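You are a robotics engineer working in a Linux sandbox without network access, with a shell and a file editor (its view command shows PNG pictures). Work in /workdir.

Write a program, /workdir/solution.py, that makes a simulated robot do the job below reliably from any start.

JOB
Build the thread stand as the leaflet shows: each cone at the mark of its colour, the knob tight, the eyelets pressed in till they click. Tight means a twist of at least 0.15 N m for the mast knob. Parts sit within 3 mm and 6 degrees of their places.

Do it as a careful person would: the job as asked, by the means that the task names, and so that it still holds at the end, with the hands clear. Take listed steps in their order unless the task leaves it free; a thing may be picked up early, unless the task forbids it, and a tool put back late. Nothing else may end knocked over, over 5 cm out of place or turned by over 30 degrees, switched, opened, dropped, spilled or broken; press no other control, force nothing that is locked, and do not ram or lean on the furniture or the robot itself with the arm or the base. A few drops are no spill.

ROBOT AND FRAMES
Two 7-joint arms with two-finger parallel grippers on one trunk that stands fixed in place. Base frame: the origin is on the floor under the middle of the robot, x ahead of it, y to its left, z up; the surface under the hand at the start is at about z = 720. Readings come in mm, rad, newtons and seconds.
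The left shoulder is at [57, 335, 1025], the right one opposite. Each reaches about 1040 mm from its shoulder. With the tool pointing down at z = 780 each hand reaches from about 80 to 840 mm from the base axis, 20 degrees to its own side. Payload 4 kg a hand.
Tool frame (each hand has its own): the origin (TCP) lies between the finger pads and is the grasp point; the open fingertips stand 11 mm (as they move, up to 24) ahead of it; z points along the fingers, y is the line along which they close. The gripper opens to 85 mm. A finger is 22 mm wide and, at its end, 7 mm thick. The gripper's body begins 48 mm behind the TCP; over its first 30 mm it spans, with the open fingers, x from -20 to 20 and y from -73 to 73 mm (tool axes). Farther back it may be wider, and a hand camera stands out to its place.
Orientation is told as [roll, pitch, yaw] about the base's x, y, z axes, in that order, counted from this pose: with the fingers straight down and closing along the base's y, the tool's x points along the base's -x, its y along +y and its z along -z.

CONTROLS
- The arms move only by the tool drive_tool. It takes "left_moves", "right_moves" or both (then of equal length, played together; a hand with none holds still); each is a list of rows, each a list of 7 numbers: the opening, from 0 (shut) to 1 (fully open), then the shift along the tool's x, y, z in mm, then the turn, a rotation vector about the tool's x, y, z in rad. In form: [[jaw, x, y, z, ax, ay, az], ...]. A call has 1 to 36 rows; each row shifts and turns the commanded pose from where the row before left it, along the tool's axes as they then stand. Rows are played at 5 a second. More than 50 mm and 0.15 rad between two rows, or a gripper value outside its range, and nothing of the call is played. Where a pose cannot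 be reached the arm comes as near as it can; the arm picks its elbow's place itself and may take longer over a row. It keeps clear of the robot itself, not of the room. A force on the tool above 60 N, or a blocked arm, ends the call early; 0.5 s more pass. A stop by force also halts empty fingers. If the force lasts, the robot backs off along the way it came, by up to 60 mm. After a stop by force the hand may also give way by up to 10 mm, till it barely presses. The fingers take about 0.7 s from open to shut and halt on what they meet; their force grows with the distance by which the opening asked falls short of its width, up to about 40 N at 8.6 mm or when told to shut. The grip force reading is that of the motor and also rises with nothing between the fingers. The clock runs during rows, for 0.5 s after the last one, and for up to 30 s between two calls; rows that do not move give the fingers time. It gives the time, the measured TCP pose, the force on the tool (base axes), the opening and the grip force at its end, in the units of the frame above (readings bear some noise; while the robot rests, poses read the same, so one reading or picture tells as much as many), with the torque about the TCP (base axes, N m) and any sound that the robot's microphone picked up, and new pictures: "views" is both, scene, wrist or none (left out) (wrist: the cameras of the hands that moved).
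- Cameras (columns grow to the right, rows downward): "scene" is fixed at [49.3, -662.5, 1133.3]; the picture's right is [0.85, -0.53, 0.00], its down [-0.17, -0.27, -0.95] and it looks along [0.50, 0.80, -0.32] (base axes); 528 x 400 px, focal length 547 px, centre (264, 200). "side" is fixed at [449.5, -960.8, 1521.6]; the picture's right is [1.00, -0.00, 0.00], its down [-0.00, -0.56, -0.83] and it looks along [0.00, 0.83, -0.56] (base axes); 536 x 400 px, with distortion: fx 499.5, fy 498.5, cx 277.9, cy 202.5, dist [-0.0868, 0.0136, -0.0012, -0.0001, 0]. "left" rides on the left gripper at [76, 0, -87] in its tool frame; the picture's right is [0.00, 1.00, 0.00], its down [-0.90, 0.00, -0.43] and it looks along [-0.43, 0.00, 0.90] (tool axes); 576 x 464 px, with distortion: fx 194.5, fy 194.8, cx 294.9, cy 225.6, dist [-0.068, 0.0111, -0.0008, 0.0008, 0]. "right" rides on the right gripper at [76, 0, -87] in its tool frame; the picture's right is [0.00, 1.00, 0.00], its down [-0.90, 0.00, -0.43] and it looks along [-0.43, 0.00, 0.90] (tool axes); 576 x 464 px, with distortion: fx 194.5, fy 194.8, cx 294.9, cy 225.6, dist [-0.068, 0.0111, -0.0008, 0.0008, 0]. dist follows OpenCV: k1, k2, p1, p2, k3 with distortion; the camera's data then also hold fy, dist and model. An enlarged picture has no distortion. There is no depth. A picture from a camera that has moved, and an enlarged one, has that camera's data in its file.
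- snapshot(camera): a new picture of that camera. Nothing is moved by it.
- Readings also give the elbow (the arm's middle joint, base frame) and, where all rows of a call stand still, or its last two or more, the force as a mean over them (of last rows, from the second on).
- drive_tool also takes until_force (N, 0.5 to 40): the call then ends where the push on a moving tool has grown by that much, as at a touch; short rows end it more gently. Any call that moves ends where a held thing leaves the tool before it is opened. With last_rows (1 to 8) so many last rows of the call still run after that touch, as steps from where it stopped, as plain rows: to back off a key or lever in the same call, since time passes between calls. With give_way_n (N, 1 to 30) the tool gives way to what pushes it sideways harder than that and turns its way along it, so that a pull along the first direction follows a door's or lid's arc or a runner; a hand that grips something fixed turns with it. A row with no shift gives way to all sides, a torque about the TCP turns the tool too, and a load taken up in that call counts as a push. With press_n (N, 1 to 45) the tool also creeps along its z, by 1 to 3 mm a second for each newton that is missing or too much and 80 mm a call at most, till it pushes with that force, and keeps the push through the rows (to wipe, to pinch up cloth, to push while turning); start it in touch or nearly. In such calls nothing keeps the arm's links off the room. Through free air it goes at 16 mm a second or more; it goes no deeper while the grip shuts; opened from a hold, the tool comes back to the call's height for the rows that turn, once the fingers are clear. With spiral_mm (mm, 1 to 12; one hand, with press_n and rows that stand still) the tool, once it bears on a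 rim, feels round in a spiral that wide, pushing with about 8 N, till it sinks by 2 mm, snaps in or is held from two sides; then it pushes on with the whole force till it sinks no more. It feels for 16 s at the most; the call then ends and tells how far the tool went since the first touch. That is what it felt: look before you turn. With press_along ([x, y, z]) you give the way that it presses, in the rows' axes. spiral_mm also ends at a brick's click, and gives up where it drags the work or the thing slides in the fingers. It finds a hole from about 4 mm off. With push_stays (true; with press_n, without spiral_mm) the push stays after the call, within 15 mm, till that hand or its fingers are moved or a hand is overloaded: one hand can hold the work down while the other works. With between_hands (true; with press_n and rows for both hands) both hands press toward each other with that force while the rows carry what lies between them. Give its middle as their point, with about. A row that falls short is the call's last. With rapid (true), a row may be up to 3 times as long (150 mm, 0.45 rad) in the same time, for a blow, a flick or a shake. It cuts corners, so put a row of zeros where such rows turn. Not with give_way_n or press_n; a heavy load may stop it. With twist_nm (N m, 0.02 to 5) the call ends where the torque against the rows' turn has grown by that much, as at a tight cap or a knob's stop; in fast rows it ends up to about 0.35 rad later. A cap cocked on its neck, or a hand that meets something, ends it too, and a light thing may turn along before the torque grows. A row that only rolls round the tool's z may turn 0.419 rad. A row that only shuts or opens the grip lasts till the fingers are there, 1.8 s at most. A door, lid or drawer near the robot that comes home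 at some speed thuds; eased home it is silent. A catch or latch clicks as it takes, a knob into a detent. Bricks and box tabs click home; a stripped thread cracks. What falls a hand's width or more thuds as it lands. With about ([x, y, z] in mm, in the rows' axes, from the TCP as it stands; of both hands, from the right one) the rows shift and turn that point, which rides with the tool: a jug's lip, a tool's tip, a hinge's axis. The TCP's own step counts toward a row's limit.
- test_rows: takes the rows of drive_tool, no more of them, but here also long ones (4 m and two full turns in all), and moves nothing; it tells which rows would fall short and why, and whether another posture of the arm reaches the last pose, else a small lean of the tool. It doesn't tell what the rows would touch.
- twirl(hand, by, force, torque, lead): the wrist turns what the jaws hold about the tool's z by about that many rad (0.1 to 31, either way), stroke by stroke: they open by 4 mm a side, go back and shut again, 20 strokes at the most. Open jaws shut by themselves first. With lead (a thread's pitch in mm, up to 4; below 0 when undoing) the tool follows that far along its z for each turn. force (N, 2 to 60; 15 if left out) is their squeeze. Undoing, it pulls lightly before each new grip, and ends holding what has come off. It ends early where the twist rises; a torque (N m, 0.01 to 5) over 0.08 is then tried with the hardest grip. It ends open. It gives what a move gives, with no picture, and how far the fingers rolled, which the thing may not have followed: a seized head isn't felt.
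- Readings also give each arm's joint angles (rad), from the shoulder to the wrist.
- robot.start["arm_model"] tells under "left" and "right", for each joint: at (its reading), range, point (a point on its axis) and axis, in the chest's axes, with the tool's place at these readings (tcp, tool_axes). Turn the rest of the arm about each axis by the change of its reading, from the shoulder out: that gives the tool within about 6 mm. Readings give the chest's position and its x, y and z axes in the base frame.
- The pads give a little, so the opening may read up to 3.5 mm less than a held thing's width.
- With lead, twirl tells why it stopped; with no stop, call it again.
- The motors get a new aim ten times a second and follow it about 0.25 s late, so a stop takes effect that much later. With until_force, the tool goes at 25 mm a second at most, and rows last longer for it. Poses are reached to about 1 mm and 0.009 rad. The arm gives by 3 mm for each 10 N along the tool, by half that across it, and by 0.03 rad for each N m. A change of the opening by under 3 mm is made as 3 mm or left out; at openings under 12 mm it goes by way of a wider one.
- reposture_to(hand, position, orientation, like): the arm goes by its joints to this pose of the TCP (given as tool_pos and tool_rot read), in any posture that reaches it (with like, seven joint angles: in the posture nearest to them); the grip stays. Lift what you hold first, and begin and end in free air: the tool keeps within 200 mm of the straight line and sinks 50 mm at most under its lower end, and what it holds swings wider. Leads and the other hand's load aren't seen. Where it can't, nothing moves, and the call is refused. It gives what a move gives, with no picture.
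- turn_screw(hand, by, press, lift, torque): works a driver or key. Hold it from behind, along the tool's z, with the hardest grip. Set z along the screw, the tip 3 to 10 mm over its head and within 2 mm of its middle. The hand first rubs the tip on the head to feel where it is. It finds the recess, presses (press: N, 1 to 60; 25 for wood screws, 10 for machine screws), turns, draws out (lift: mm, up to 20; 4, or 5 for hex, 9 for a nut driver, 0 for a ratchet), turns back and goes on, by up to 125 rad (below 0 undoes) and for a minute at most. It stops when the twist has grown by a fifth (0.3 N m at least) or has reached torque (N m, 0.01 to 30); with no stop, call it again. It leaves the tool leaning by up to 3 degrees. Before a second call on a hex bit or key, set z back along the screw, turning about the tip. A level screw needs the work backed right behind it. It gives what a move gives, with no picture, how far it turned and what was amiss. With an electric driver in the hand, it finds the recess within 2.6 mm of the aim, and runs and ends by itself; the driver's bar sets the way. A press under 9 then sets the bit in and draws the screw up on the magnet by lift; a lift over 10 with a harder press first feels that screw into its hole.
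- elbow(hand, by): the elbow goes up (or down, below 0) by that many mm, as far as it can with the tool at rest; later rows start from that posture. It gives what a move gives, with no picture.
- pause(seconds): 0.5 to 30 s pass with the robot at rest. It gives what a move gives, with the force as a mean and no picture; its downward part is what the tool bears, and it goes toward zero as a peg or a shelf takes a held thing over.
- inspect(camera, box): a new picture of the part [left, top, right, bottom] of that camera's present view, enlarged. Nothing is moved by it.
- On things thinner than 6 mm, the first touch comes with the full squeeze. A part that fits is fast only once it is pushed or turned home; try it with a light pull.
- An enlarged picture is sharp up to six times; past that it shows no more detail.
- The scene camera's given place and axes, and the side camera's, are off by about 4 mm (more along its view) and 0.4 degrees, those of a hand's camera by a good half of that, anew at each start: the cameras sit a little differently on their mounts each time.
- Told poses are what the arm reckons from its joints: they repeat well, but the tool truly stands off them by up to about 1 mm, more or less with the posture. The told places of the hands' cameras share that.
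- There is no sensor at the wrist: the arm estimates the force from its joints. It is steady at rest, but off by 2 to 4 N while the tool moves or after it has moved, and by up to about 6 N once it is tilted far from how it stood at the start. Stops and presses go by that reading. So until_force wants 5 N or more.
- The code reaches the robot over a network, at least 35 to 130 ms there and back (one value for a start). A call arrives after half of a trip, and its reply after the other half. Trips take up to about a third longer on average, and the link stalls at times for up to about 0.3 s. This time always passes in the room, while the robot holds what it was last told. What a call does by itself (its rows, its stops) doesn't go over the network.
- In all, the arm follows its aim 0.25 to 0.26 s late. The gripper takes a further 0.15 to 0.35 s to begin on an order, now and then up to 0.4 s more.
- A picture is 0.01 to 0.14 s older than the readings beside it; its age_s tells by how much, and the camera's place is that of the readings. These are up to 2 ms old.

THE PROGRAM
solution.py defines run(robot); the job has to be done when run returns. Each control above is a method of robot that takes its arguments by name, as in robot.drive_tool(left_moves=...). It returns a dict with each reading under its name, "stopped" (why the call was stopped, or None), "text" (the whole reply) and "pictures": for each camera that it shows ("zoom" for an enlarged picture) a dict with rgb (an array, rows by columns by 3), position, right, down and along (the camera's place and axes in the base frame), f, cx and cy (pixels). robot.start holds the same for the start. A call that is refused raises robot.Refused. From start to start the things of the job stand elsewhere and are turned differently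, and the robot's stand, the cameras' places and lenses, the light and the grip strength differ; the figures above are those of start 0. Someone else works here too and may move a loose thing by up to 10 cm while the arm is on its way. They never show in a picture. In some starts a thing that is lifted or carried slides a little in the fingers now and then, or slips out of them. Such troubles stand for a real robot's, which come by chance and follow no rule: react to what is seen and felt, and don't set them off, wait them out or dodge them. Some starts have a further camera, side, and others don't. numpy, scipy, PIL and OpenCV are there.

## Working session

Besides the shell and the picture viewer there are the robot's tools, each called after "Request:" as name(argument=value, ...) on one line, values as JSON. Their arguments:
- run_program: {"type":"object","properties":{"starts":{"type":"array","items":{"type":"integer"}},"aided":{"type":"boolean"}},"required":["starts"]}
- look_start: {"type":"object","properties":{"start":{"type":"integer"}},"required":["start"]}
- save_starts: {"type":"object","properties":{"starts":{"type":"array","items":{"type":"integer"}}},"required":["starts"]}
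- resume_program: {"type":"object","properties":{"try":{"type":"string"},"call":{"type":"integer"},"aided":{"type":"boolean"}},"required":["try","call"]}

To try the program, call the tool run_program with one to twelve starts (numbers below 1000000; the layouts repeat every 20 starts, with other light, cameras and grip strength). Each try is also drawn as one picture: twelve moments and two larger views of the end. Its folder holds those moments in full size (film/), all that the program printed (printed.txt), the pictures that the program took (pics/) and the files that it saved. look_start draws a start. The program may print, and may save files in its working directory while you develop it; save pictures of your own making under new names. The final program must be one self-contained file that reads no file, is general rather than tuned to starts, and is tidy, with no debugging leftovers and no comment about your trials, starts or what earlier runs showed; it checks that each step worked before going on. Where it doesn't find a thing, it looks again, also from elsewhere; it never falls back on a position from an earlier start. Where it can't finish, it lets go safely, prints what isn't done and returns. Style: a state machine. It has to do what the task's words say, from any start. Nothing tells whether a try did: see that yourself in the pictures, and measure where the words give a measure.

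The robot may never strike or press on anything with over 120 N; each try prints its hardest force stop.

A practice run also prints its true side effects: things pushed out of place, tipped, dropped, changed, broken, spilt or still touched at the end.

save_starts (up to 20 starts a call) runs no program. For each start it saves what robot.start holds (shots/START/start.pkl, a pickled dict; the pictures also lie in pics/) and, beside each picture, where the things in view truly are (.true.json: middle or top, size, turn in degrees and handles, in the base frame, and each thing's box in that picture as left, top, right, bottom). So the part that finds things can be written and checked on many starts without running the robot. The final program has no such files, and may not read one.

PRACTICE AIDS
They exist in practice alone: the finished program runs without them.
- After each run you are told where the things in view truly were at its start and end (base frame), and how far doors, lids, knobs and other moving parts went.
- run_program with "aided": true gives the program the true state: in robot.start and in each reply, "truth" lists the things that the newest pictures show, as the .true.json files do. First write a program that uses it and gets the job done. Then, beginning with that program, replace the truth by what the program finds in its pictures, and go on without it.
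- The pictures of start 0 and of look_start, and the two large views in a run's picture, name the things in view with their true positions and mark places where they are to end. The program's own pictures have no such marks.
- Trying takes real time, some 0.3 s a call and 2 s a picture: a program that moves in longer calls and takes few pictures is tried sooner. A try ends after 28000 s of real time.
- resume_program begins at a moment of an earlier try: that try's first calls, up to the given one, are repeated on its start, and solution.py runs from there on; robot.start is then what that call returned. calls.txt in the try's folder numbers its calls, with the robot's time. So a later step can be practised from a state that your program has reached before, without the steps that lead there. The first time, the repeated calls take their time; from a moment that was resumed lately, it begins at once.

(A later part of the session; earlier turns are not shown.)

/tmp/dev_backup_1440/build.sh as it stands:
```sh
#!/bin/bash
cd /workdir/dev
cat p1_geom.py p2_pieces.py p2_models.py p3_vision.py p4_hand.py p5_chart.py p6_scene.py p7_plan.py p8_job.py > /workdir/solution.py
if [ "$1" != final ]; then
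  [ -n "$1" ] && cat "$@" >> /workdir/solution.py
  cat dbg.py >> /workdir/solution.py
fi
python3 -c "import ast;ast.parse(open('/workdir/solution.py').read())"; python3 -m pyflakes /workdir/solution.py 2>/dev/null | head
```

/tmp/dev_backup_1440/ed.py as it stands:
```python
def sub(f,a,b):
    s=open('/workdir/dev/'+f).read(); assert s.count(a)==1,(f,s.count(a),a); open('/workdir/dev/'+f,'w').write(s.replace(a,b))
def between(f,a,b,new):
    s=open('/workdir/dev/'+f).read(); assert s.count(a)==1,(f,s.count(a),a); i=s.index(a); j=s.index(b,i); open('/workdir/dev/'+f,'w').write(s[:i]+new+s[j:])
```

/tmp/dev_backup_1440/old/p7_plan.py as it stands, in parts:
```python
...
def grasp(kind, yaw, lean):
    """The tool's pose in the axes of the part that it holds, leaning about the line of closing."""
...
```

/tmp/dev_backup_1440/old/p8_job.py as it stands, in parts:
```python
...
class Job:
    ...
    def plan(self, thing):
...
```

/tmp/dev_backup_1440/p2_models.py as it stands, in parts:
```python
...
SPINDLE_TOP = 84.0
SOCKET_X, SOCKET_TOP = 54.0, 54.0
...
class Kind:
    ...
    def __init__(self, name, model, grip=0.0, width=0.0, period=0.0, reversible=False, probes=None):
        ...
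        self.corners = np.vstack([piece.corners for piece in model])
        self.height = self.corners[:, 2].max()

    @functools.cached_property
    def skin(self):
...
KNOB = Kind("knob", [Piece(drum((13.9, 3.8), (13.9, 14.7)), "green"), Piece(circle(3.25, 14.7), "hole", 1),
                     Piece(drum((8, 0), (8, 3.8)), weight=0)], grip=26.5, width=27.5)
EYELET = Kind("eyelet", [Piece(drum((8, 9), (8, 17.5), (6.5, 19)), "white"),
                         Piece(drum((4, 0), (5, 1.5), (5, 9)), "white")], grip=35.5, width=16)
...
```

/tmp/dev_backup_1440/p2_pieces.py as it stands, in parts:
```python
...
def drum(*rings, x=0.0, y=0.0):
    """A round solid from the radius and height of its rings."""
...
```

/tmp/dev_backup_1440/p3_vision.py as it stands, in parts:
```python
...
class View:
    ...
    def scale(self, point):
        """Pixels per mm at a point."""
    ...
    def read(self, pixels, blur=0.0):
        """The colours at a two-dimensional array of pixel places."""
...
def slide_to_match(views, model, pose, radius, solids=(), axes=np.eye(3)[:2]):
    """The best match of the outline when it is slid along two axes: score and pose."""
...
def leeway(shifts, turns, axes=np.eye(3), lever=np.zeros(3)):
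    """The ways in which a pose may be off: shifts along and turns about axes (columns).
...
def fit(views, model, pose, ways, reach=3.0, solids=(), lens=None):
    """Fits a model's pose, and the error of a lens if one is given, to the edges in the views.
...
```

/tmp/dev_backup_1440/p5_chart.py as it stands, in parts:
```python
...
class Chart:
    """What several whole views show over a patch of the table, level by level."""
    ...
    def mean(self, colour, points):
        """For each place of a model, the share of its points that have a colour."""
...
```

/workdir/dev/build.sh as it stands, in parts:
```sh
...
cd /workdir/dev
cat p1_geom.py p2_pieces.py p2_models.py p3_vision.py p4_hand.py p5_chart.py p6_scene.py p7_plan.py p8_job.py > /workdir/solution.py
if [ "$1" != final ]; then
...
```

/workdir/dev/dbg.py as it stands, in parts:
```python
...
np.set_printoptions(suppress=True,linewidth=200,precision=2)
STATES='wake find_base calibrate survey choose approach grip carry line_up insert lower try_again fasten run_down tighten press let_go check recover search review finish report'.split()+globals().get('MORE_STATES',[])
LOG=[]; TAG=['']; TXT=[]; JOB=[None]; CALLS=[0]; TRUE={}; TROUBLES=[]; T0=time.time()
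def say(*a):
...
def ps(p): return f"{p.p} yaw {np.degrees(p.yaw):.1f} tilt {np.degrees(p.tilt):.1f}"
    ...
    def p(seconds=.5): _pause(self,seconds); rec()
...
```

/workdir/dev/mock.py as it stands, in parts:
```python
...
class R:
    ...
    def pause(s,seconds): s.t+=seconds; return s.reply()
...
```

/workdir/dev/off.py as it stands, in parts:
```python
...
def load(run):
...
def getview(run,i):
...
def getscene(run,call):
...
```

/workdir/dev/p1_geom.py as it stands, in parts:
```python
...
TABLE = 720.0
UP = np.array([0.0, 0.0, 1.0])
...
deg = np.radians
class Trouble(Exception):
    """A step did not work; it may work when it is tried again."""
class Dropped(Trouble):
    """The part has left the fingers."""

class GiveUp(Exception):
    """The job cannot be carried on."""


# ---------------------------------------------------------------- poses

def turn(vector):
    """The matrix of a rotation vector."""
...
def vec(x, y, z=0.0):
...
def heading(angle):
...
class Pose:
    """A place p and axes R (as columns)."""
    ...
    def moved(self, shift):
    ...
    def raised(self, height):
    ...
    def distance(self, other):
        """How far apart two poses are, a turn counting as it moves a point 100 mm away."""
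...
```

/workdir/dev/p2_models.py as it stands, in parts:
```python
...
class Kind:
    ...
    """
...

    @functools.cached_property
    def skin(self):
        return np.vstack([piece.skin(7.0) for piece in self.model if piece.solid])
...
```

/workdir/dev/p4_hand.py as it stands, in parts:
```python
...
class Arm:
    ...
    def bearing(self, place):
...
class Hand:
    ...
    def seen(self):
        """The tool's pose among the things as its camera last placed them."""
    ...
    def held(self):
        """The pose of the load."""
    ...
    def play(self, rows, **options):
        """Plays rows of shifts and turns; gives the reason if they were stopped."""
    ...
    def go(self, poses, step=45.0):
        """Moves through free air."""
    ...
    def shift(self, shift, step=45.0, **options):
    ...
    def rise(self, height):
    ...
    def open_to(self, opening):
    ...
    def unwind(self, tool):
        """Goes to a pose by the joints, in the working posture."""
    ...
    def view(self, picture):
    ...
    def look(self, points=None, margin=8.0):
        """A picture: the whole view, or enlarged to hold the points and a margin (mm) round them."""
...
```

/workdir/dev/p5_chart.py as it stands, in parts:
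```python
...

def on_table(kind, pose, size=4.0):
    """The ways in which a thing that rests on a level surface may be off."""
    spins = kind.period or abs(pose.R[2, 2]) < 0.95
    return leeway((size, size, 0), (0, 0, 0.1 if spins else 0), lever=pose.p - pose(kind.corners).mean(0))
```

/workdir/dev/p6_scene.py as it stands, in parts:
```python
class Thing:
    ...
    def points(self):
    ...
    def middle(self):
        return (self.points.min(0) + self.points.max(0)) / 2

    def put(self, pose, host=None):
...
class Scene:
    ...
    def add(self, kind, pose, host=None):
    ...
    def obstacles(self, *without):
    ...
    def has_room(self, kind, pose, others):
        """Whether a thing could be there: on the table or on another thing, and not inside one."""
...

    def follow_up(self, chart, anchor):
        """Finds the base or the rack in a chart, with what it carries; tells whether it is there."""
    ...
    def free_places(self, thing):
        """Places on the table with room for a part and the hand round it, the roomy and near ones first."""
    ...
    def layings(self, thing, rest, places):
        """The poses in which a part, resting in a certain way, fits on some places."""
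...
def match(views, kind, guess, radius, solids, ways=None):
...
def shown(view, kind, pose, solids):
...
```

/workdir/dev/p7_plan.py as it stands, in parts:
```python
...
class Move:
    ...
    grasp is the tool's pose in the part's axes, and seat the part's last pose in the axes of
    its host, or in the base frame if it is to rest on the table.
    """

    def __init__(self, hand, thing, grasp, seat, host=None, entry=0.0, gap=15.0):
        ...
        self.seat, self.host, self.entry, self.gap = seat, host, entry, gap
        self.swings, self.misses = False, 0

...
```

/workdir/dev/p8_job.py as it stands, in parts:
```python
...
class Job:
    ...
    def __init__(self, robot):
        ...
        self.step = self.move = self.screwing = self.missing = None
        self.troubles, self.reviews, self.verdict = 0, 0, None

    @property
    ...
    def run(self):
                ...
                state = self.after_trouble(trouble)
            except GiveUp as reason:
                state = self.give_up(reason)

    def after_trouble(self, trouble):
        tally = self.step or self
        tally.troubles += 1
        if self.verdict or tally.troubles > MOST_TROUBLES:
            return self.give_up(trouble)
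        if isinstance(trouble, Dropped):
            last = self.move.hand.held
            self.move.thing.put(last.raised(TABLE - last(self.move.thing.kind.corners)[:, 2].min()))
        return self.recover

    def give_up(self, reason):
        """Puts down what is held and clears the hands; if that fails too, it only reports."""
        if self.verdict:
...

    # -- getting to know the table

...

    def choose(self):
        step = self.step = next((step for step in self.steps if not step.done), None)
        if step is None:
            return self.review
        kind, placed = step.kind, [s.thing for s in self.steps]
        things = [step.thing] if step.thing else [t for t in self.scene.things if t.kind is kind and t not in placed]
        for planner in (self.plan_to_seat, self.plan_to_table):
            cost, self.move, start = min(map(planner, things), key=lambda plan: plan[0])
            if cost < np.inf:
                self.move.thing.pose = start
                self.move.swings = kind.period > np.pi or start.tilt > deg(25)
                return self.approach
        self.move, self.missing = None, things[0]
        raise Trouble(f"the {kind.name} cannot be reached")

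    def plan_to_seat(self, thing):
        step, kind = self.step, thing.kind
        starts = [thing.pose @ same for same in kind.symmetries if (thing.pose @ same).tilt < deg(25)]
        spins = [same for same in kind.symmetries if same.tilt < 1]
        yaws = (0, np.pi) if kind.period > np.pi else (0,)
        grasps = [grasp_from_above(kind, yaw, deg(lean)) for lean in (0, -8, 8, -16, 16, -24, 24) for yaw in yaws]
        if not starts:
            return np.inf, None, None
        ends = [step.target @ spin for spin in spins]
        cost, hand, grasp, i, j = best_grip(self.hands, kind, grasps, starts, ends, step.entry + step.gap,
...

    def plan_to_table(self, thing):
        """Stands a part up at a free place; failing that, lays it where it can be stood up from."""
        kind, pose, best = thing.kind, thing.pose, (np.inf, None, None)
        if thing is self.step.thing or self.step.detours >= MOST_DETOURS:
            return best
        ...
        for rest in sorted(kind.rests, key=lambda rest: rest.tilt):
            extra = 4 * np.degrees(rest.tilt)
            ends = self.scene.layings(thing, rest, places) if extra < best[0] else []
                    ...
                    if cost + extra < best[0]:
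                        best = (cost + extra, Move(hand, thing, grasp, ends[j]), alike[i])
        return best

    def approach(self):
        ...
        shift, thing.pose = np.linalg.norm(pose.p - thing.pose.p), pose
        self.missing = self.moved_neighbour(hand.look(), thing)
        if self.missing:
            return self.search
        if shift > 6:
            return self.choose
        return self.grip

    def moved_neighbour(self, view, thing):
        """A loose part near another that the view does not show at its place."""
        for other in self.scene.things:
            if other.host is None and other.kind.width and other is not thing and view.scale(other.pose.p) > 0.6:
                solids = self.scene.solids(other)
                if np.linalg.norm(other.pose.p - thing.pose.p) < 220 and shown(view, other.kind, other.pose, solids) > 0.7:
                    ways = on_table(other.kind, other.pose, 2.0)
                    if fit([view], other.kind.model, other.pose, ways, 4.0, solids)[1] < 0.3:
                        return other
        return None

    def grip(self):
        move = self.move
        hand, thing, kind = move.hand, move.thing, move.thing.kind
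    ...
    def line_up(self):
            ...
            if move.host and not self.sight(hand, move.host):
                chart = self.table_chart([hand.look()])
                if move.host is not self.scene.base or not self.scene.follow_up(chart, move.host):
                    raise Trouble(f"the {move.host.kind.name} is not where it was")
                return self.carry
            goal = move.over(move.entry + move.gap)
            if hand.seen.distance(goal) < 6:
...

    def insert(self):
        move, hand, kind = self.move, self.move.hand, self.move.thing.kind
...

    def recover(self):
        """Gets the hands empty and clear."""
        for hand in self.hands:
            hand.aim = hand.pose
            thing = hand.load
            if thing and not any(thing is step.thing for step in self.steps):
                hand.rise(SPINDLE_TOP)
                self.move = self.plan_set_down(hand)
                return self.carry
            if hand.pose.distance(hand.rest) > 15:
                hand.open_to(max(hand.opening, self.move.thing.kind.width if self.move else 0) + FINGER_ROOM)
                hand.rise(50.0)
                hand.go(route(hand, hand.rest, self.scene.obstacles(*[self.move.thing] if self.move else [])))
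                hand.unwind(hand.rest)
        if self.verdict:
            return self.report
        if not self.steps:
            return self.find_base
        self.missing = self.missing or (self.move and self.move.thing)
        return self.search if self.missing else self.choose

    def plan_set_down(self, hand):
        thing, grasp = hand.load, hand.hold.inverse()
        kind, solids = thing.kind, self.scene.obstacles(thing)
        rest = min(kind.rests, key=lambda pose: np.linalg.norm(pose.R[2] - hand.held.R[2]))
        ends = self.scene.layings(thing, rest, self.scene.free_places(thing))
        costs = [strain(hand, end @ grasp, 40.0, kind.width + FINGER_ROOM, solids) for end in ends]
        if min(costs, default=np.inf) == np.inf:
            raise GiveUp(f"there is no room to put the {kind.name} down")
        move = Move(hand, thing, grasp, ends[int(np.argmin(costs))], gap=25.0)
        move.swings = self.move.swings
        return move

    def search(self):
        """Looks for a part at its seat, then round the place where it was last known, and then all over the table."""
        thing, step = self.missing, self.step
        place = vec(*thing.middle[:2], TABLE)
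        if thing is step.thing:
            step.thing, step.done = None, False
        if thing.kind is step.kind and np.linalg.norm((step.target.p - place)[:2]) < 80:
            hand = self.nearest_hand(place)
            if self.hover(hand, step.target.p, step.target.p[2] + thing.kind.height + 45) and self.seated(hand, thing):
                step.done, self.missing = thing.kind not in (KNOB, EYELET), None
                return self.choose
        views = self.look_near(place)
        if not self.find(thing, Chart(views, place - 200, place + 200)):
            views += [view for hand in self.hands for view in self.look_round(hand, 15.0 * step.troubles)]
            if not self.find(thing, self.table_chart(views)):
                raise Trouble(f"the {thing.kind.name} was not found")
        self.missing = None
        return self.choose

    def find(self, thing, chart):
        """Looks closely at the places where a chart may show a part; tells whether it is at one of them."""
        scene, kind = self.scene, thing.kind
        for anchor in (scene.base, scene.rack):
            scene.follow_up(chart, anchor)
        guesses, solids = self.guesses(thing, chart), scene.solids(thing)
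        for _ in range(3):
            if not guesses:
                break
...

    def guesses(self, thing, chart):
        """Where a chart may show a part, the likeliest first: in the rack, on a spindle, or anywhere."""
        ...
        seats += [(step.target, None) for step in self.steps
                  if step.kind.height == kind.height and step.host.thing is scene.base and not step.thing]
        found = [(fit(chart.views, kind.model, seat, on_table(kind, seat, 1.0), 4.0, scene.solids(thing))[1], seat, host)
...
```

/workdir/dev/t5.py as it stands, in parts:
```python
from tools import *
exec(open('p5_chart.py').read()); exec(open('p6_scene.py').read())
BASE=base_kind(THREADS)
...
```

```bash
cd /workdir/dev; python3 - <<'E'
exec(open('ed.py').read())
sub('p8_job.py','extra = 4 * np.degrees(rest.tilt)','extra = 4 * (1 + self.step.detours) * np.degrees(rest.tilt)')
sub('p2_models.py','''        self.height = self.corners[:, 2].max()
''','''        self.height = self.corners[:, 2].max()
        self.middle = (self.corners.min(0) + self.corners.max(0)) / 2
''')
sub('p6_scene.py','return (self.points.min(0) + self.points.max(0)) / 2','return self.pose(self.kind.middle)')
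sub('p6_scene.py','''    def follow_up(self, chart, anchor):''','''    def identify(self, views, thing, guess):
        """How close views show a part that rests somehow near a guessed pose: its pose and the support for it."""
        kind, solids = thing.kind, self.solids(thing)
        place, level = guess(kind.middle), guess(kind.corners)[:, 2].min()

        def likeliest(poses, count):
            trials = [slide_to_match(views, kind.model, pose, 10 + kind.height / 6, solids) for pose in poses]
            return [pose for score, pose in sorted(trials, key=lambda trial: -trial[0])[:count]]

        def best(fits):
            return max([(guess, 0.0)] + [entry for entry in fits if self.has_room(kind, entry[0], solids)],
                       key=lambda entry: entry[1] + 0.05 * (entry[0].tilt < 0.1))

        poses = likeliest([pose.moved(vec(*(place - pose(kind.middle))[:2], level))
                           for poses in lies_of(kind) for pose in poses], 4)
        found = best(fit(views, kind.model, pose, on_table(kind, pose), 6.0, solids) for pose in [guess, *poses])
        if found[1] >= 0.7:
            return found
        # It may lie propped on something.
        fits = []
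        for pose in likeliest([tipped(kind, pose, deg(angle)) for pose in poses for angle in (-30, -15, 0, 15, 30)], 4):
            for reach in (12.0, 6.0):
                ways = leeway((4, 4, 8), (0.15, 0.15, 0.15), lever=pose.p - pose(kind.middle))
                pose, support = fit(views, kind.model, pose, ways, reach, solids)
            fits.append((pose, support - 0.08))
        return best([found, *fits])

    def follow_up(self, chart, anchor):''')
sub('p5_chart.py','''def on_table(kind''','''def tipped(kind, pose, angle):
    """A resting pose with one end propped up."""
    middle, level = pose(kind.middle), pose(kind.corners)[:, 2].min()
    pose = Pose(middle, turn(pose.R[:, 1] * angle)) @ pose.moved(-middle)
    return pose.raised(level - pose(kind.corners)[:, 2].min())


def on_table(kind''')
sub('p5_chart.py','lever=pose.p - pose(kind.corners).mean(0))','lever=pose.p - pose(kind.middle))')
between('p8_job.py','        guesses, solids = self.guesses(thing, chart), scene.solids(thing)','    def guesses(self','''        guesses, reach = self.guesses(thing, chart), np.linalg.norm(kind.corners - kind.middle, axis=1).max() + 15
        for _ in range(3):
            if guesses:
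                guess = guesses[0]
                views = self.look_near(guess.middle, drum((reach, -20), (reach, 20)) + guess.middle)
                pose, support = scene.identify(views, thing, guess.pose)
                if support >= self.enough:
                    thing.put(pose, guess.host if pose.distance(guess.pose) < 15 else None)
                    return True
                guesses = [other for other in guesses if np.linalg.norm((other.middle - guess.middle)[:2]) > 20]
        return False

''')
E
cat > t9.py <<'E'
# identify on logged searches
exec(open('off.py').read())
import re
for run in sys.argv[1:]:
    L,S=load(run); txt=open(glob.glob(f'/workdir/runs/{run}')[0]+'/log.txt').read().split('\n'); seen=set()
    for k,l in enumerate(txt):
        m=re.match(r'\[(\d+) .*fit v\[(\d+), (\d+), (\d+)\]',l)
        if not m or m.group(2) in seen: continue
        seen.add(m.group(2)); idx=[int(g) for g in m.groups()[1:]]; e=L[idx[0]]
        if not e['tag'].startswith('search'): continue
        call=max(c for c in S if c<=int(m.group(1)) and S[c]['state']=='search'); sc,s,K=getscene(run,call); th=sc.things[s['missing']]
        if idx[0]-min(i for i,x in enumerate(L) if x['call']>call)>4: continue
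        guess=Pose(*e['fits'][0]['start']); t=time.time()
        pose,sup=sc.identify([getview(run,i) for i in idx],th,guess)
        key={'lower mast':'lower mast','threaded mast':'threaded mast'}.get(th.kind.name,th.kind.name.split()[0] if th.kind.name.endswith('cone') else th.kind.name.split()[-1])
        T=[x for x in txt[:k] if 'TRUE' in x and key in x]
        print(run[4:],call,idx[0],th.kind.name,f"{sup:.2f} old {max(f['support'] for f in e['fits']):.2f}",pose(th.kind.middle).round(),f"t{np.degrees(pose.tilt):.0f} {time.time()-t:.0f}s |",T and T[-1].split('TRUE')[1][-62:-14],flush=True)
E
(OMP_NUM_THREADS=1 python3 t9.py 017_start21 017_start114 > /tmp/a.txt 2>&1 &  OMP_NUM_THREADS=1 python3 t9.py 017_start45 017_start68 > /tmp/b.txt 2>&1; wait); cat /tmp/a.txt /tmp/b.txt
```

```text
start21 73 20 yellow cone 0.81 old 0.83 [619.  92. 775.] t0 3s | read cone [619.0, 93.0, 774.0] tilt 0 yaw -90.0 
start21 113 28 cone holder 0.86 old 0.86 [ 372. -388.  740.] t0 3s |  holder [373.0, -387.0, 740.0] tilt 0 yaw -60.0 
start21 152 36 lower mast 0.91 old 0.91 [ 481. -359.  726.] t90 2s | r mast [481.0, -358.0, 726.0] tilt 90 yaw 118.0 
start21 174 42 lower mast 0.65 old 0.48 [ 589. -209.  727.] t89 3s | r mast [481.0, -358.0, 726.0] tilt 90 yaw 118.0 
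start21 205 51 lower mast 0.92 old 0.92 [ 480. -359.  726.] t90 2s | r mast [481.0, -358.0, 726.0] tilt 90 yaw 118.0 
start21 248 59 coupler 0.67 old 0.72 [ 487. -386.  732.] t90 5s | oupler [487.0, -386.0, 731.0] tilt 90 yaw -74.0 
start21 270 65 coupler 0.58 old 0.64 [ 487. -386.  732.] t90 5s | oupler [487.0, -386.0, 731.0] tilt 90 yaw -74.0 
start21 292 71 coupler 0.70 old 0.70 [ 487. -386.  732.] t90 3s | oupler [487.0, -386.0, 731.0] tilt 90 yaw -74.0 
start21 335 79 knob 0.07 old 0.80 [ 752. -258.  759.] t0 2s | st knob [759.0, -254.0, 727.0] tilt 0 yaw 146.0 
start21 357 85 knob 0.00 old 0.32 [ 753. -255.  748.] t90 2s | st knob [759.0, -254.0, 727.0] tilt 0 yaw 146.0 
start21 408 100 knob 0.11 old 0.75 [ 753. -258.  759.] t180 2s | st knob [759.0, -254.0, 727.0] tilt 0 yaw 146.0 
start21 451 108 eyelet 0.91 old 0.88 [ 377. -352.  730.] t180 2s | []
start21 473 114 eyelet 0.96 old 0.97 [ 377. -352.  730.] t180 1s | []
start21 495 120 eyelet 1.00 old 1.00 [ 377. -352.  730.] t180 1s | []
start21 538 128 guide arm 0.59 old 0.59 [485. -88. 730.] t0 24s | uide arm [486.0, -87.0, 730.0] tilt 0 yaw -96.0 
start114 74 20 yellow cone 0.77 old 0.79 [561. 210. 775.] t0 3s | ead cone [560.0, 209.0, 774.0] tilt 0 yaw -88.0 
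start114 113 28 cone holder 0.93 old 0.37 [303. -56. 735.] t96 3s | holder [304.0, -57.0, 735.0] tilt 96 yaw -177.0 
start114 182 49 cone holder 0.95 old 0.95 [303. -56. 735.] t96 3s | holder [304.0, -57.0, 735.0] tilt 96 yaw -177.0 
start114 204 55 cone holder 0.95 old 0.94 [303. -56. 735.] t96 3s | holder [304.0, -57.0, 735.0] tilt 96 yaw -177.0 
start114 247 63 lower mast 0.92 old 0.90 [ 478. -270.  726.] t90 1s | r mast [480.0, -271.0, 726.0] tilt 90 yaw -79.0 
start114 269 69 lower mast 0.89 old 0.87 [ 478. -270.  726.] t90 1s | r mast [480.0, -271.0, 726.0] tilt 90 yaw -79.0 
start114 291 75 lower mast 0.89 old 0.89 [ 478. -270.  726.] t90 1s | r mast [480.0, -271.0, 726.0] tilt 90 yaw -79.0 
start114 318 83 knob 0.80 old 0.81 [ 525. -373.  727.] t0 1s | ast knob [526.0, -375.0, 728.0] tilt 2 yaw 46.0 
start114 357 91 coupler 0.79 old 0.79 [ 370. -278.  732.] t90 2s | coupler [372.0, -280.0, 733.0] tilt 90 yaw 88.0 
start45 74 20 yellow cone 0.74 old 0.76 [568. 334. 775.] t0 3s | ead cone [568.0, 335.0, 774.0] tilt 0 yaw -85.0 
start45 113 28 cone holder 0.99 old 0.38 [299.  11. 735.] t96 3s |  holder [299.0, 12.0, 735.0] tilt 96 yaw -106.0 
start45 201 55 cone holder 0.85 old 0.26 [299.  11. 735.] t96 3s |  holder [299.0, 12.0, 735.0] tilt 96 yaw -106.0 
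start45 289 82 cone holder 0.89 old 0.24 [299.  11. 735.] t96 3s |  holder [299.0, 12.0, 735.0] tilt 96 yaw -106.0 
start45 398 111 lower mast 0.96 old 0.96 [ 401. -198.  726.] t90 2s | r mast [402.0, -198.0, 726.0] tilt 90 yaw -88.0 
start45 420 117 lower mast 0.92 old 0.92 [ 401. -198.  726.] t90 2s | r mast [402.0, -198.0, 726.0] tilt 90 yaw -88.0 
start45 442 123 lower mast 0.95 old 0.95 [ 401. -197.  726.] t90 2s | r mast [402.0, -198.0, 726.0] tilt 90 yaw -88.0 
start45 469 131 cone holder 0.99 old 0.24 [299.  11. 735.] t96 4s |  holder [299.0, 12.0, 735.0] tilt 96 yaw -106.0 
start45 558 158 cone holder 0.98 old 0.24 [299.  11. 735.] t96 4s |  holder [299.0, 12.0, 735.0] tilt 96 yaw -106.0 
start45 646 185 cone holder 0.99 old 0.38 [299.  11. 735.] t96 4s |  holder [299.0, 12.0, 735.0] tilt 96 yaw -106.0 
start45 734 212 cone holder 0.83 old 0.22 [299.  11. 735.] t96 4s |  holder [299.0, 12.0, 735.0] tilt 96 yaw -106.0 
start68 74 20 yellow cone 0.67 old 0.38 [536. 183. 750.] t87 6s | ad cone [537.0, 185.0, 750.0] tilt 87 yaw -22.0 
start68 128 36 yellow cone 0.65 old 0.39 [536. 184. 750.] t90 6s | ad cone [537.0, 185.0, 750.0] tilt 87 yaw -22.0 
start68 182 52 yellow cone 0.63 old 0.38 [536. 184. 749.] t87 5s | ad cone [537.0, 185.0, 750.0] tilt 87 yaw -22.0 
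start68 262 72 cone holder 0.91 old 0.91 [384. -89. 740.] t180 3s | older [383.0, -89.0, 740.0] tilt 179 yaw -170.0 
start68 308 81 cone holder 0.80 old 0.84 [268. -52. 735.] t96 5s | holder [269.0, -51.0, 735.0] tilt 96 yaw -124.0 
start68 338 89 cone holder 0.95 old 0.94 [269. -51. 735.] t96 3s | holder [269.0, -51.0, 735.0] tilt 96 yaw -124.0 
start68 383 97 lower mast 0.88 old 0.87 [ 320. -260.  726.] t90 1s | er mast [320.0, -259.0, 726.0] tilt 90 yaw 76.0 
start68 405 103 lower mast 0.93 old 0.92 [ 320. -260.  726.] t90 1s | er mast [320.0, -259.0, 726.0] tilt 90 yaw 76.0 
start68 427 109 lower mast 0.91 old 0.90 [ 320. -260.  726.] t90 1s | er mast [320.0, -259.0, 726.0] tilt 90 yaw 76.0 
start68 457 116 coupler 1.00 old 1.00 [ 352. -326.  732.] t90 2s | coupler [353.0, -326.0, 731.0] tilt 90 yaw 53.0 
```

```bash
cd /workdir/dev; python3 - <<'E'
exec(open('ed.py').read())
sub('p6_scene.py','''        place, level = guess(kind.middle), guess(kind.corners)[:, 2].min()
''','''        place, levels = guess(kind.middle), {TABLE, round(guess(kind.corners)[:, 2].min())}
''')
sub('p6_scene.py','''                           for poses in lies_of(kind) for pose in poses], 4)''','''                           for level in levels for poses in lies_of(kind) for pose in poses], 4)''')
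between('p8_job.py','        guesses, reach = self.guesses(thing, chart)','    def guesses(self','''        guesses, reach = self.guesses(thing, chart), np.linalg.norm(kind.corners - kind.middle, axis=1).max() + 15
        best = (0.0, None, None)
        for _ in range(4):
            if guesses and best[0] < 0.72:
                guess = guesses[0]
                views = self.look_near(guess.middle, drum((reach, -20), (reach, 20)) + guess.middle)
                pose, support = scene.identify(views, thing, guess.pose)
                if support > best[0]:
                    best = (support, pose, guess.host if pose.distance(guess.pose) < 15 else None)
                guesses = [other for other in guesses if np.linalg.norm((other.middle - guess.middle)[:2]) > 20]
        if best[0] >= self.enough:
            thing.put(*best[1:])
        return best[0] >= self.enough

''')
E
OMP_NUM_THREADS=1 python3 t9.py 017_start21 | grep knob; python3 sv.py 017_start21 4 0.62 42 43 44 59 60 61 79 80 81 108 128 129
```

```text
start21 335 79 knob 0.07 old 0.80 [ 752. -258.  759.] t0 3s | st knob [759.0, -254.0, 727.0] tilt 0 yaw 146.0 
start21 357 85 knob 0.23 old 0.32 [ 758. -257.  734.] t90 3s | st knob [759.0, -254.0, 727.0] tilt 0 yaw 146.0 
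start21 408 100 knob 0.11 old 0.75 [ 753. -258.  759.] t180 3s | st knob [759.0, -254.0, 727.0] tilt 0 yaw 146.0 
```

View /tmp/m.png

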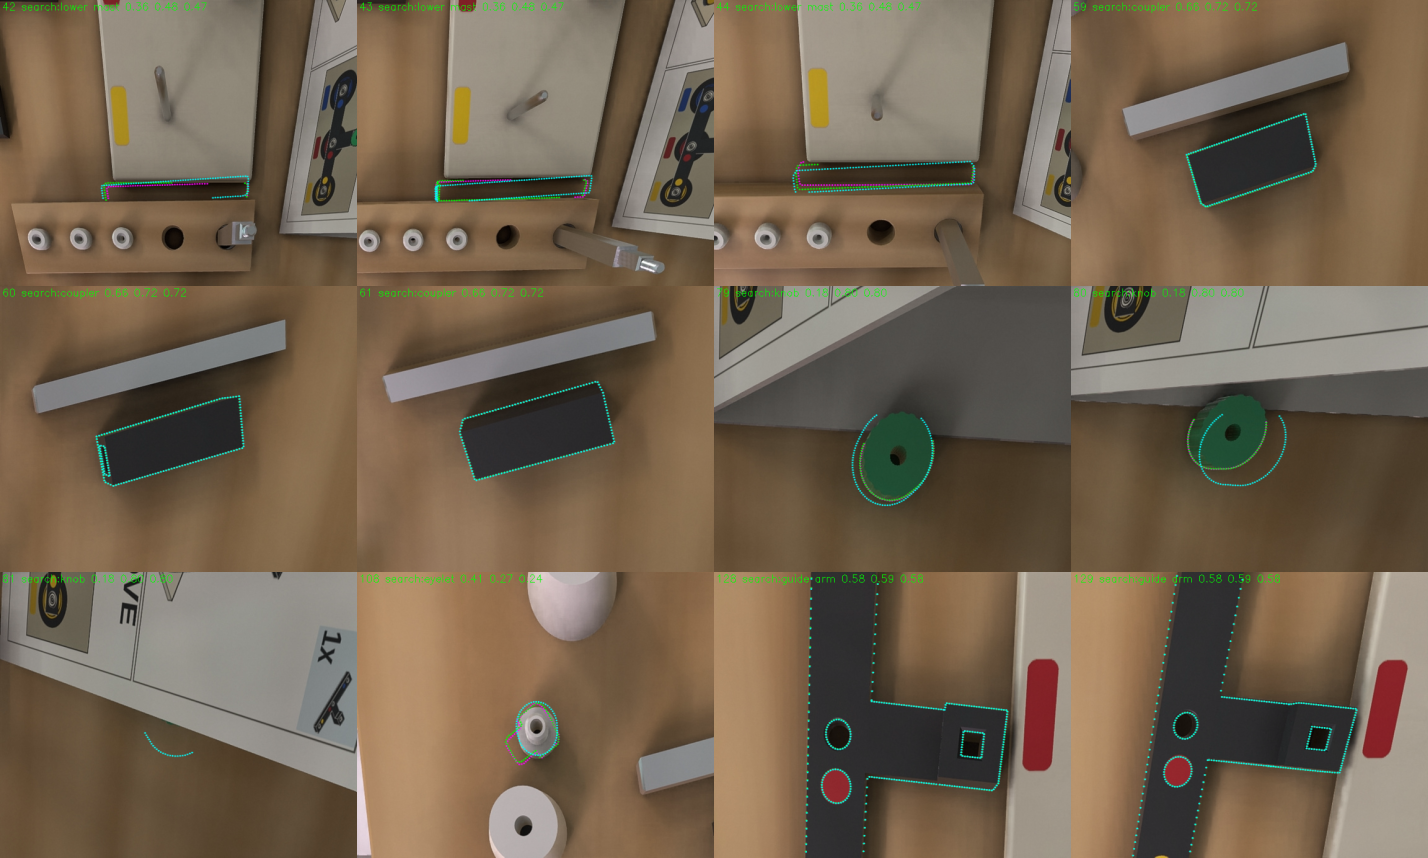

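```bash
cd /workdir/dev; python3 - <<'E'
exec(open('ed.py').read())
sub('p2_models.py','''    @functools.cached_property
    def skin(self):''','''    def is_shaped_like(self, other):
        return np.array_equal(self.corners, other.corners)

    @functools.cached_property
    def skin(self):''')
sub('p8_job.py','if step.kind.height == kind.height and','if step.kind.is_shaped_like(kind) and')
between('p8_job.py','    def choose(self):','    def plan_to_seat(','''    def choose(self):
        """Plans the next part's way. Parts of one shape belong to one step of the leaflet and go on in any order."""
        if self.missing:
            return self.search
        waiting = [step for step in self.steps if not step.done]
        if not waiting:
            return self.review
        waiting = [step for step in waiting if step.kind.is_shaped_like(waiting[0].kind)]
        for planner, self.step in itertools.product((self.plan_to_seat, self.plan_to_table), waiting):
            cost, self.move, start = min(map(planner, self.parts_for(self.step)), key=lambda plan: plan[0])
            if cost < np.inf:
                self.move.thing.pose = start
                self.move.swings = self.step.kind.period > np.pi or start.tilt > deg(25)
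                return self.approach
        self.step = waiting[0]
        parts = self.parts_for(self.step)
        self.missing = parts[self.step.troubles % len(parts)]
        raise Trouble(f"the {self.step.kind.name} cannot be reached")

    def parts_for(self, step):
        placed = [other.thing for other in self.steps]
        return [step.thing] if step.thing else [t for t in self.scene.things if t.kind is step.kind and t not in placed]

''')
sub('p8_job.py','''        self.missing = self.moved_neighbour(hand.look(), thing)
        if self.missing:
            return self.search
        if shift > 6:
            return self.choose
        return self.grip
''','''        self.missing = self.moved_neighbour(hand.look(), thing)
        return self.choose if self.missing or shift > 6 else self.grip
''')
between('p8_job.py','    def moved_neighbour(','    def grip(self):','''    def moved_neighbour(self, view, thing):
        """A loose part near another that the view does not show at its place, and that was not yet sought."""
        for other in self.scene.things:
            loose = other.host is None and other.kind.width and other not in [thing, *self.step.sought]
            if loose and view.scale(other.pose.p) > 0.6 and np.linalg.norm(other.pose.p - thing.pose.p) < 220:
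                solids, ways = self.scene.solids(other), on_table(other.kind, other.pose, 2.0)
                if shown(view, other.kind, other.pose, solids) > 0.7:
                    if fit([view], other.kind.model, other.pose, ways, 4.0, solids)[1] < 0.3:
                        self.step.sought.append(other)
                        return other
        return None

''')
sub('p8_job.py','''                chart = self.table_chart([hand.look()])
                if move.host is not self.scene.base or not self.scene.follow_up(chart, move.host):
                    raise Trouble(f"the {move.host.kind.name} is not where it was")
                return self.carry
''','''                return self.follow_base
''')
sub('p8_job.py','''    def insert(self):''','''    def follow_base(self):
        """The part's host is not where it was: looks whether the base has been moved."""
        base, before = self.scene.base, self.scene.base.pose
        if self.scene.follow_up(self.table_chart([self.move.hand.look()]), base) and base.pose.distance(before) > 3:
            return self.carry
        self.missing = base
        raise Trouble(f"the {self.move.host.kind.name} is not where it was")

    def insert(self):''')
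between('p8_job.py','    def recover(self):','    def search(self):','''    def recover(self):
        """Gets the hands empty and clear."""
        for hand in self.hands:
            hand.aim = hand.pose
            if hand.load and not any(hand.load is step.thing for step in self.steps):
                return self.set_down
            if hand.pose.distance(hand.rest) > 15:
                self.withdraw(hand)
        if self.verdict:
            return self.report
        if not self.steps:
            return self.find_base
        self.missing = self.missing or (self.move and self.move.thing)
        return self.choose

    def withdraw(self, hand):
        """Takes a hand to its rest; by its joints, from high up, if it cannot get there in straight lines."""
        near = [self.move.thing] if self.move else []
        hand.open_to(max([hand.opening] + [thing.kind.width for thing in near]) + FINGER_ROOM)
        hand.rise(50.0)
        try:
            hand.go(route(hand, hand.rest, self.scene.obstacles(*near)))
        except Trouble:
            hand.rise(hand.rest.p[2] + 60 - hand.aim.p[2])
        hand.unwind(hand.rest)

    def set_down(self):
        """Plans to put the held part on a free place of the table."""
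        move, scene = self.move, self.scene
        hand, thing, solids = move.hand, move.thing, scene.obstacles(move.thing)
        hand.rise(min(SPINDLE_TOP, max(move.entry + move.gap - move.height, 0)))
        thing.put(hand.held)
        places = [place for place in scene.free_places(thing) if np.linalg.norm((place - move.target.p)[:2]) > 60]
        ends = scene.layings(thing, move.rest, places)
        costs = [strain(hand, end @ move.grasp, 40.0, thing.kind.width + FINGER_ROOM, solids) for end in ends]
        if min(costs, default=np.inf) == np.inf:
            return self.abandon
        self.move = Move(hand, thing, move.grasp, ends[int(np.argmin(costs))], gap=25.0)
        self.move.rest, self.move.swings = move.rest, move.swings
        return self.carry

    def abandon(self):
        """The last resort: lowers a held part where it is till it touches, and lets go."""
        for hand in self.hands:
            if hand.load:
                thing, hand.aim = hand.load, hand.pose
                hand.shift(UP * (TABLE - 2 - hand.held(thing.kind.corners)[:, 2].min()), 5.0, until_force=7)
                thing.put(hand.held)
                hand.open_to(hand.opening + FINGER_ROOM)
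                hand.rise(thing.kind.height + 20)
        return self.recover

''')
between('p8_job.py','    def after_trouble(','    # -- getting to know','''    def after_trouble(self, trouble):
        tally = self.step or self
        tally.troubles += 1
        if isinstance(trouble, Dropped):
            thing, last = self.move.thing, self.move.hand.held
            thing.put(last.raised(TABLE - last(thing.kind.corners)[:, 2].min()))
        if not self.verdict and tally.troubles <= MOST_TROUBLES:
            return self.recover
        self.verdict = self.verdict or str(trouble)
        return self.ways_out.pop(0)

''')
sub('p8_job.py','''            except GiveUp as reason:
                state = self.give_up(reason)
''','')
sub('p8_job.py','''        self.troubles, self.reviews, self.verdict = 0, 0, None
''','''        self.troubles, self.reviews = 0, 0
        # Why the job was given up, and the states that then end it, each taking over if the one before fails.
        self.verdict, self.ways_out = None, [self.recover, self.abandon, self.report]
''')
sub('p1_geom.py','''class GiveUp(Exception):
    """The job cannot be carried on."""


''','')
sub('p7_plan.py','''        self.swings, self.misses = False, 0''','''        self.rest, self.swings, self.misses = Pose(), False, 0''')
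sub('p7_plan.py','''    its host, or in the base frame if it is to rest on the table.
''','''    its host, or in the base frame if it is to rest on the table. rest is a way in which it can
    be put on the table with this grasp.
''')
sub('p8_job.py','''                        best = (cost + extra, Move(hand, thing, grasp, ends[j]), alike[i])
''','''                        best = (cost + extra, Move(hand, thing, grasp, ends[j]), alike[i])
                        best[1].rest = rest
''')
between('p8_job.py','    def search(self):','        guesses, reach = ','''    def search(self):
        """Looks for a part at its seat, then round the place where it was last known, and then all over the table."""
        thing, step = self.missing, self.step
        place = vec(*thing.middle[:2], TABLE)
        if thing is step.thing:
            step.thing, step.done = None, False
        if thing.kind is step.kind and np.linalg.norm((step.target.p - place)[:2]) < 80:
            hand = self.nearest_hand(place)
            if self.hover(hand, step.target.p, step.target.p[2] + thing.kind.height + 45) and self.seated(hand, thing):
                step.done, self.missing = thing.kind not in (KNOB, EYELET), None
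                return self.choose
        views = self.look_near(place)
        if not self.find(thing, Chart(views, place - 200, place + 200)):
            views += [view for hand in self.hands for view in self.look_round(hand, 15.0 * (step.troubles % 4))]
            # A part that is not needed yet is sought again when its turn comes.
            if not self.find(thing, self.table_chart(views)) and thing.kind is step.kind:
                raise Trouble(f"the {thing.kind.name} was not found")
        self.missing = None
        return self.choose

    def find(self, thing, chart):
        """Looks closely at the places where a chart may show a part; tells whether it is at one of them."""
        scene, kind = self.scene, thing.kind
        there = [anchor for anchor in (scene.base, scene.rack) if scene.follow_up(chart, anchor)]
        if thing is scene.base:
            return thing in there
''')
sub('dbg.py',"check recover search","check recover set_down abandon follow_base search")
E
sed -n '/def set_down/,/def abandon/p' p8_job.py >/dev/null; grep -n "GiveUp\|give_up" *.py | grep -v "^x\|^c"
```

```text
(no output)
```

```bash
cd /workdir/dev; python3 - <<'E'
exec(open('ed.py').read())
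sub('p8_job.py','base.pose.distance(before) > 3:','base.pose.distance(before) > 10:')
sub('p8_job.py','''        for planner, self.step in itertools.product((self.plan_to_seat, self.plan_to_table), waiting):
            cost, self.move, start = min(map(planner, self.parts_for(self.step)), key=lambda plan: plan[0])
            if cost < np.inf:
                self.move.thing.pose = start
                self.move.swings = self.step.kind.period > np.pi or start.tilt > deg(25)
                return self.approach
        self.step = waiting[0]
        parts = self.parts_for(self.step)
        self.missing = parts[self.step.troubles % len(parts)]
        raise Trouble(f"the {self.step.kind.name} cannot be reached")
''','''        for planner, step in itertools.product((self.plan_to_seat, self.plan_to_table), waiting):
            cost, move, start = min((planner(step, thing) for thing in self.parts_for(step)), key=lambda plan: plan[0])
            if move:
                self.step, self.move, move.thing.pose = step, move, start
                move.swings = step.kind.period > np.pi or start.tilt > deg(25)
                return self.approach
        step, parts = waiting[0], self.parts_for(waiting[0])
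        self.step, self.move, self.missing = step, None, parts[step.troubles % len(parts)]
        raise Trouble(f"the {step.kind.name} cannot be reached")
''')
sub('p8_job.py','''    def plan_to_seat(self, thing):
        step, kind = self.step, thing.kind
''','''    def plan_to_seat(self, step, thing):
        """The cost of the easiest move that takes a part to its seat, that move, and the part's pose at its start."""
        kind = thing.kind
''')
sub('p8_job.py','def plan_to_table(self, thing):','def plan_to_table(self, step, thing):')
sub('p8_job.py','if thing is self.step.thing or self.step.detours >= MOST_DETOURS:','if thing is step.thing or step.detours >= MOST_DETOURS:')
sub('p8_job.py','extra = 4 * (1 + self.step.detours)','extra = 4 * (1 + step.detours)')
E
cat > x5.py <<'E'

# drop experiment
_leaflet=leaflet_steps
def leaflet_steps(base,colours,guide_arm):
    S=_leaflet(base,colours,guide_arm); foot=S[0].host
    order=globals().get('ORDER') or [6,3,9,10,13,14,11,7,4,15,12]
    S=[S[i] for i in order]
    for s in S:
        s.dropped=False; s.mine=None
        if s.host is not foot: s.host=foot; s.seat=Pose((SOCKET_X,0,130))
    return S
_carry=Job.carry; _approach=Job.approach; RNG=[]; RESULT=[]
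def _c(self):
    step,move=self.step,self.move; hand=move.hand
    if step.dropped or not move.host: return _carry(self)
    step.dropped=True
    if not RNG: RNG.append(np.random.default_rng(int(self.scene.base.pose.p[0]*100)))
    rng=RNG[0]; step.mine=move.thing
    hand.rise(20.0)
    place=self.scene.free_places(move.thing)[rng.integers(3)]+vec(*rng.normal(0,15,2))
    here=hand.aim; yaw=here.yaw; lean=deg(rng.uniform(25,40))*(-1 if (here.R[:,0]@heading(hand.arm.bearing(place)))<0 else 1)
    goal=Pose.tool(vec(*place[:2],TABLE+step.kind.grip+rng.uniform(40,80)),yaw)@Pose(R=turn((0,lean,0)))
    if strain(hand,goal,20,40,[])<np.inf: self.travel(hand,goal)
    hand.pause()
    say('  DROP',step.kind.name,ps(hand.held))
    hand.jaw=min(1,(step.kind.width+20)/85); hand.load=None
    hand.play([np.zeros(6)]); hand.pause(2)
    raise Dropped('test drop')
Job.carry=_c
def _ap(self):
    step,move=self.step,self.move
    if step.dropped and move.host:
        h=move.hand; t=move.thing; tool=t.pose@move.grasp
        r=_approach(self)
        if r!=self.grip: return r
        say('  UPRIGHT',step.kind.name,ps(t.pose),'troubles',step.troubles,'detours',step.detours); RESULT.append(f'{step.kind.name}:{step.troubles}/{step.detours}')
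        step.done=True; step.thing=t; return self.choose
    return _approach(self)
Job.approach=_ap
_choose=Job.choose; _parts=Job.parts_for
Job.parts_for=lambda self,step: [step.mine] if step.mine else _parts(self,step)
def _ch(self):
    step=next((s for s in self.steps if not s.done),None)
    if step is None: print(RESULT); return self.finish
    if step.troubles>=4:
        say('  FAILED',step.kind.name); RESULT.append(f'{step.kind.name}:FAILED'); step.done=True; step.thing=step.mine; self.missing=None; return self.choose
    every=self.steps; self.steps=[s for s in every if s.done or s is step]
    try: return _choose(self)
    finally: self.steps=every
Job.choose=_ch
E
./build.sh final; (OMP_NUM_THREADS=1 python3 mock.py 0 1 2 3 4 5 6 7 8 9 > /tmp/a.txt 2>&1 &  OMP_NUM_THREADS=1 python3 mock.py 10 11 12 13 14 15 16 17 18 19 > /tmp/b.txt 2>&1; wait); cat /tmp/a.txt /tmp/b.txt | grep -v built | cut -c1-220; ./build.sh x5.py
```

```text
0 padL padL padL[16, 16] conR conL[8, 8] conR[24, 24] yelL redL bluL lowR couR thrL guiL knoR[0, 2] eyeR[0, 4] eyeL[0, 4] eyeL[0, 4] sim 704 calls 384 pics 102 slack 1 cpu 9 [1.7, 'choose']
1 padR padL padR conR conR conL yelR redL bluL lowR couR thrR guiR[8, 8] knoR[0, 2] eyeR[0, 4] eyeR[0, 4] eyeR[0, 4] sim 706 calls 384 pics 102 slack 1 cpu 8 [1.7, 'choose']
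2 padR padL padL[16, 16] conR conR conR[8, 8] yelR redL bluL lowR couR thrR guiL knoR[0, 2] eyeR[0, 4] eyeR[0, 4] eyeR[0, 4] sim 666 calls 380 pics 102 slack 1 cpu 9 [1.6, 'choose']
3 padL padL[16, 16] padL[16, 16] conR conR conL yelL redL bluL lowR couR thrR guiR knoR[0, 2] eyeL[0, 4] eyeR[0, 4] eyeL[0, 4] sim 688 calls 380 pics 102 slack 8 cpu 13 [2.6, 'choose']
4 padR padL padL conR conR conR[16, 16] yelL redL bluL lowR couR thrR guiR knoR[0, 2] eyeR[0, 4] eyeR[0, 4] eyeR[0, 4] sim 696 calls 382 pics 102 slack 23 cpu 7 [1.3, 'choose']
5 padL padR padL[16, 16] conR conR conR yelL redL[24, 24] bluL lowR couR thrR guiL knoR[0, 2] eyeR[0, 4] eyeR[0, 4] eyeL[0, 4] sim 705 calls 384 pics 102 slack 1 cpu 8 [1.7, 'choose']
6 padL padL padL conR conR conL yelL redL bluL lowL couR thrL guiL[8, 8] knoR[8, 10] eyeR[0, 4] eyeL[0, 4] eyeL[0, 4] sim 758 calls 401 pics 102 slack -2 cpu 9 [1.9, 'choose']
7 padL padL[16, 16] padL[16, 16] conR conR conR yelL redL bluL lowR couR thrR guiR[8, 8] knoR[0, 2] eyeR[0, 4] eyeR[0, 4] eyeL[0, 4] sim 660 calls 377 pics 102 slack 15 cpu 9 [1.8, 'choose']
8 padL padL padL[16, 16] conL conR conR[16, 16] yelL redL bluL lowR couR thrR guiR knoR[0, 2] eyeR[0, 4] eyeR[0, 4] eyeR[0, 4] sim 664 calls 377 pics 102 slack 28 cpu 9 [1.8, 'choose']
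9 padL padL padL conL conR conR yelL redL bluL lowR couR thrL guiL knoR[0, 2] eyeR[0, 4] eyeR[0, 4] eyeL[0, 4] sim 678 calls 379 pics 102 slack -0 cpu 11 [2.0, 'choose']
10 padL padL padL conR conR conR[8, 8] yelL redL bluL lowL[8, 8] couR[16, 16] thrL[16, 16] guiL[8, 8] knoRT knoL[8, 10] eyeR[0, 4] eyeR[8, 11] eyeL[0, 4] sim 775 calls 409 pics 105 slack -0 cpu 11 [2.1, 'choose']
11 padR padR padL[16, 16] conR conR conR[8, 8] yelR redL bluL lowR couR thrR guiL knoR[0, 2] eyeR[0, 4] eyeR[0, 4] eyeR[0, 4] sim 679 calls 383 pics 102 slack 2 cpu 11 [1.9, 'choose']
12 padL padL padL[16, 16] conR conL conL yelL redL bluL lowL couL thrL[8, 8] guiL knoR[16, 17] eyeR[0, 4] eyeL[0, 4] eyeL[0, 4] sim 744 calls 409 pics 102 slack -1 cpu 7 [1.6, 'choose']
13 padR padL padL conR conR conR yelR redL bluR lowR couR thrR guiR knoR[0, 2] eyeR[0, 4] eyeR[0, 4] eyeR[0, 4] sim 686 calls 381 pics 102 slack 1 cpu 8 [1.4, 'choose']
14 padL padL padL conL conR conR[8, 8] yelL redL bluL lowR couR thrR guiR knoR[0, 2] eyeR[0, 4] eyeR[0, 4] eyeR[0, 4] sim 668 calls 378 pics 102 slack 29 cpu 15 [2.9, 'choose']
15 padL padL padL conR conL conL yelL redL bluL lowL[8, 8] couL thrL[16, 16] guiL[8, 8] knoL[8, 10] eyeL[0, 4] eyeL[0, 4] eyeL[0, 4] sim 715 calls 388 pics 102 slack 0 cpu 8 [2.0, 'choose']
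16 padL padL padL[16, 16] conR conR conL yelL redL bluL lowR couR thrR guiR knoR[16, 15] eyeR[0, 4] eyeR[0, 4] eyeR[0, 4] sim 740 calls 404 pics 102 slack -2 cpu 9 [1.8, 'choose']
17 padL padL padL[16, 16] conR conR conR[8, 8] yelL redL bluL lowR couR thrR guiL[8, 8] knoR[0, 2] eyeR[0, 4] eyeR[0, 4] eyeR[0, 4] sim 686 calls 381 pics 102 slack 13 cpu 8 [1.5, 'choose']
18 padL padL padL[16, 16] conR conR conR yelL redL bluL lowR couR thrR guiR knoR[0, 2] eyeR[0, 4] eyeR[0, 4] eyeR[0, 4] sim 655 calls 376 pics 102 slack 1 cpu 8 [1.5, 'choose']
19 padL padL padL[16, 16] conR conL conR[8, 8] yelL redL bluL lowR couR thrR guiR knoR[0, 2] eyeR[0, 4] eyeR[0, 4] eyeR[0, 4] sim 681 calls 381 pics 102 slack 26 cpu 10 [2.1, 'choose']
```

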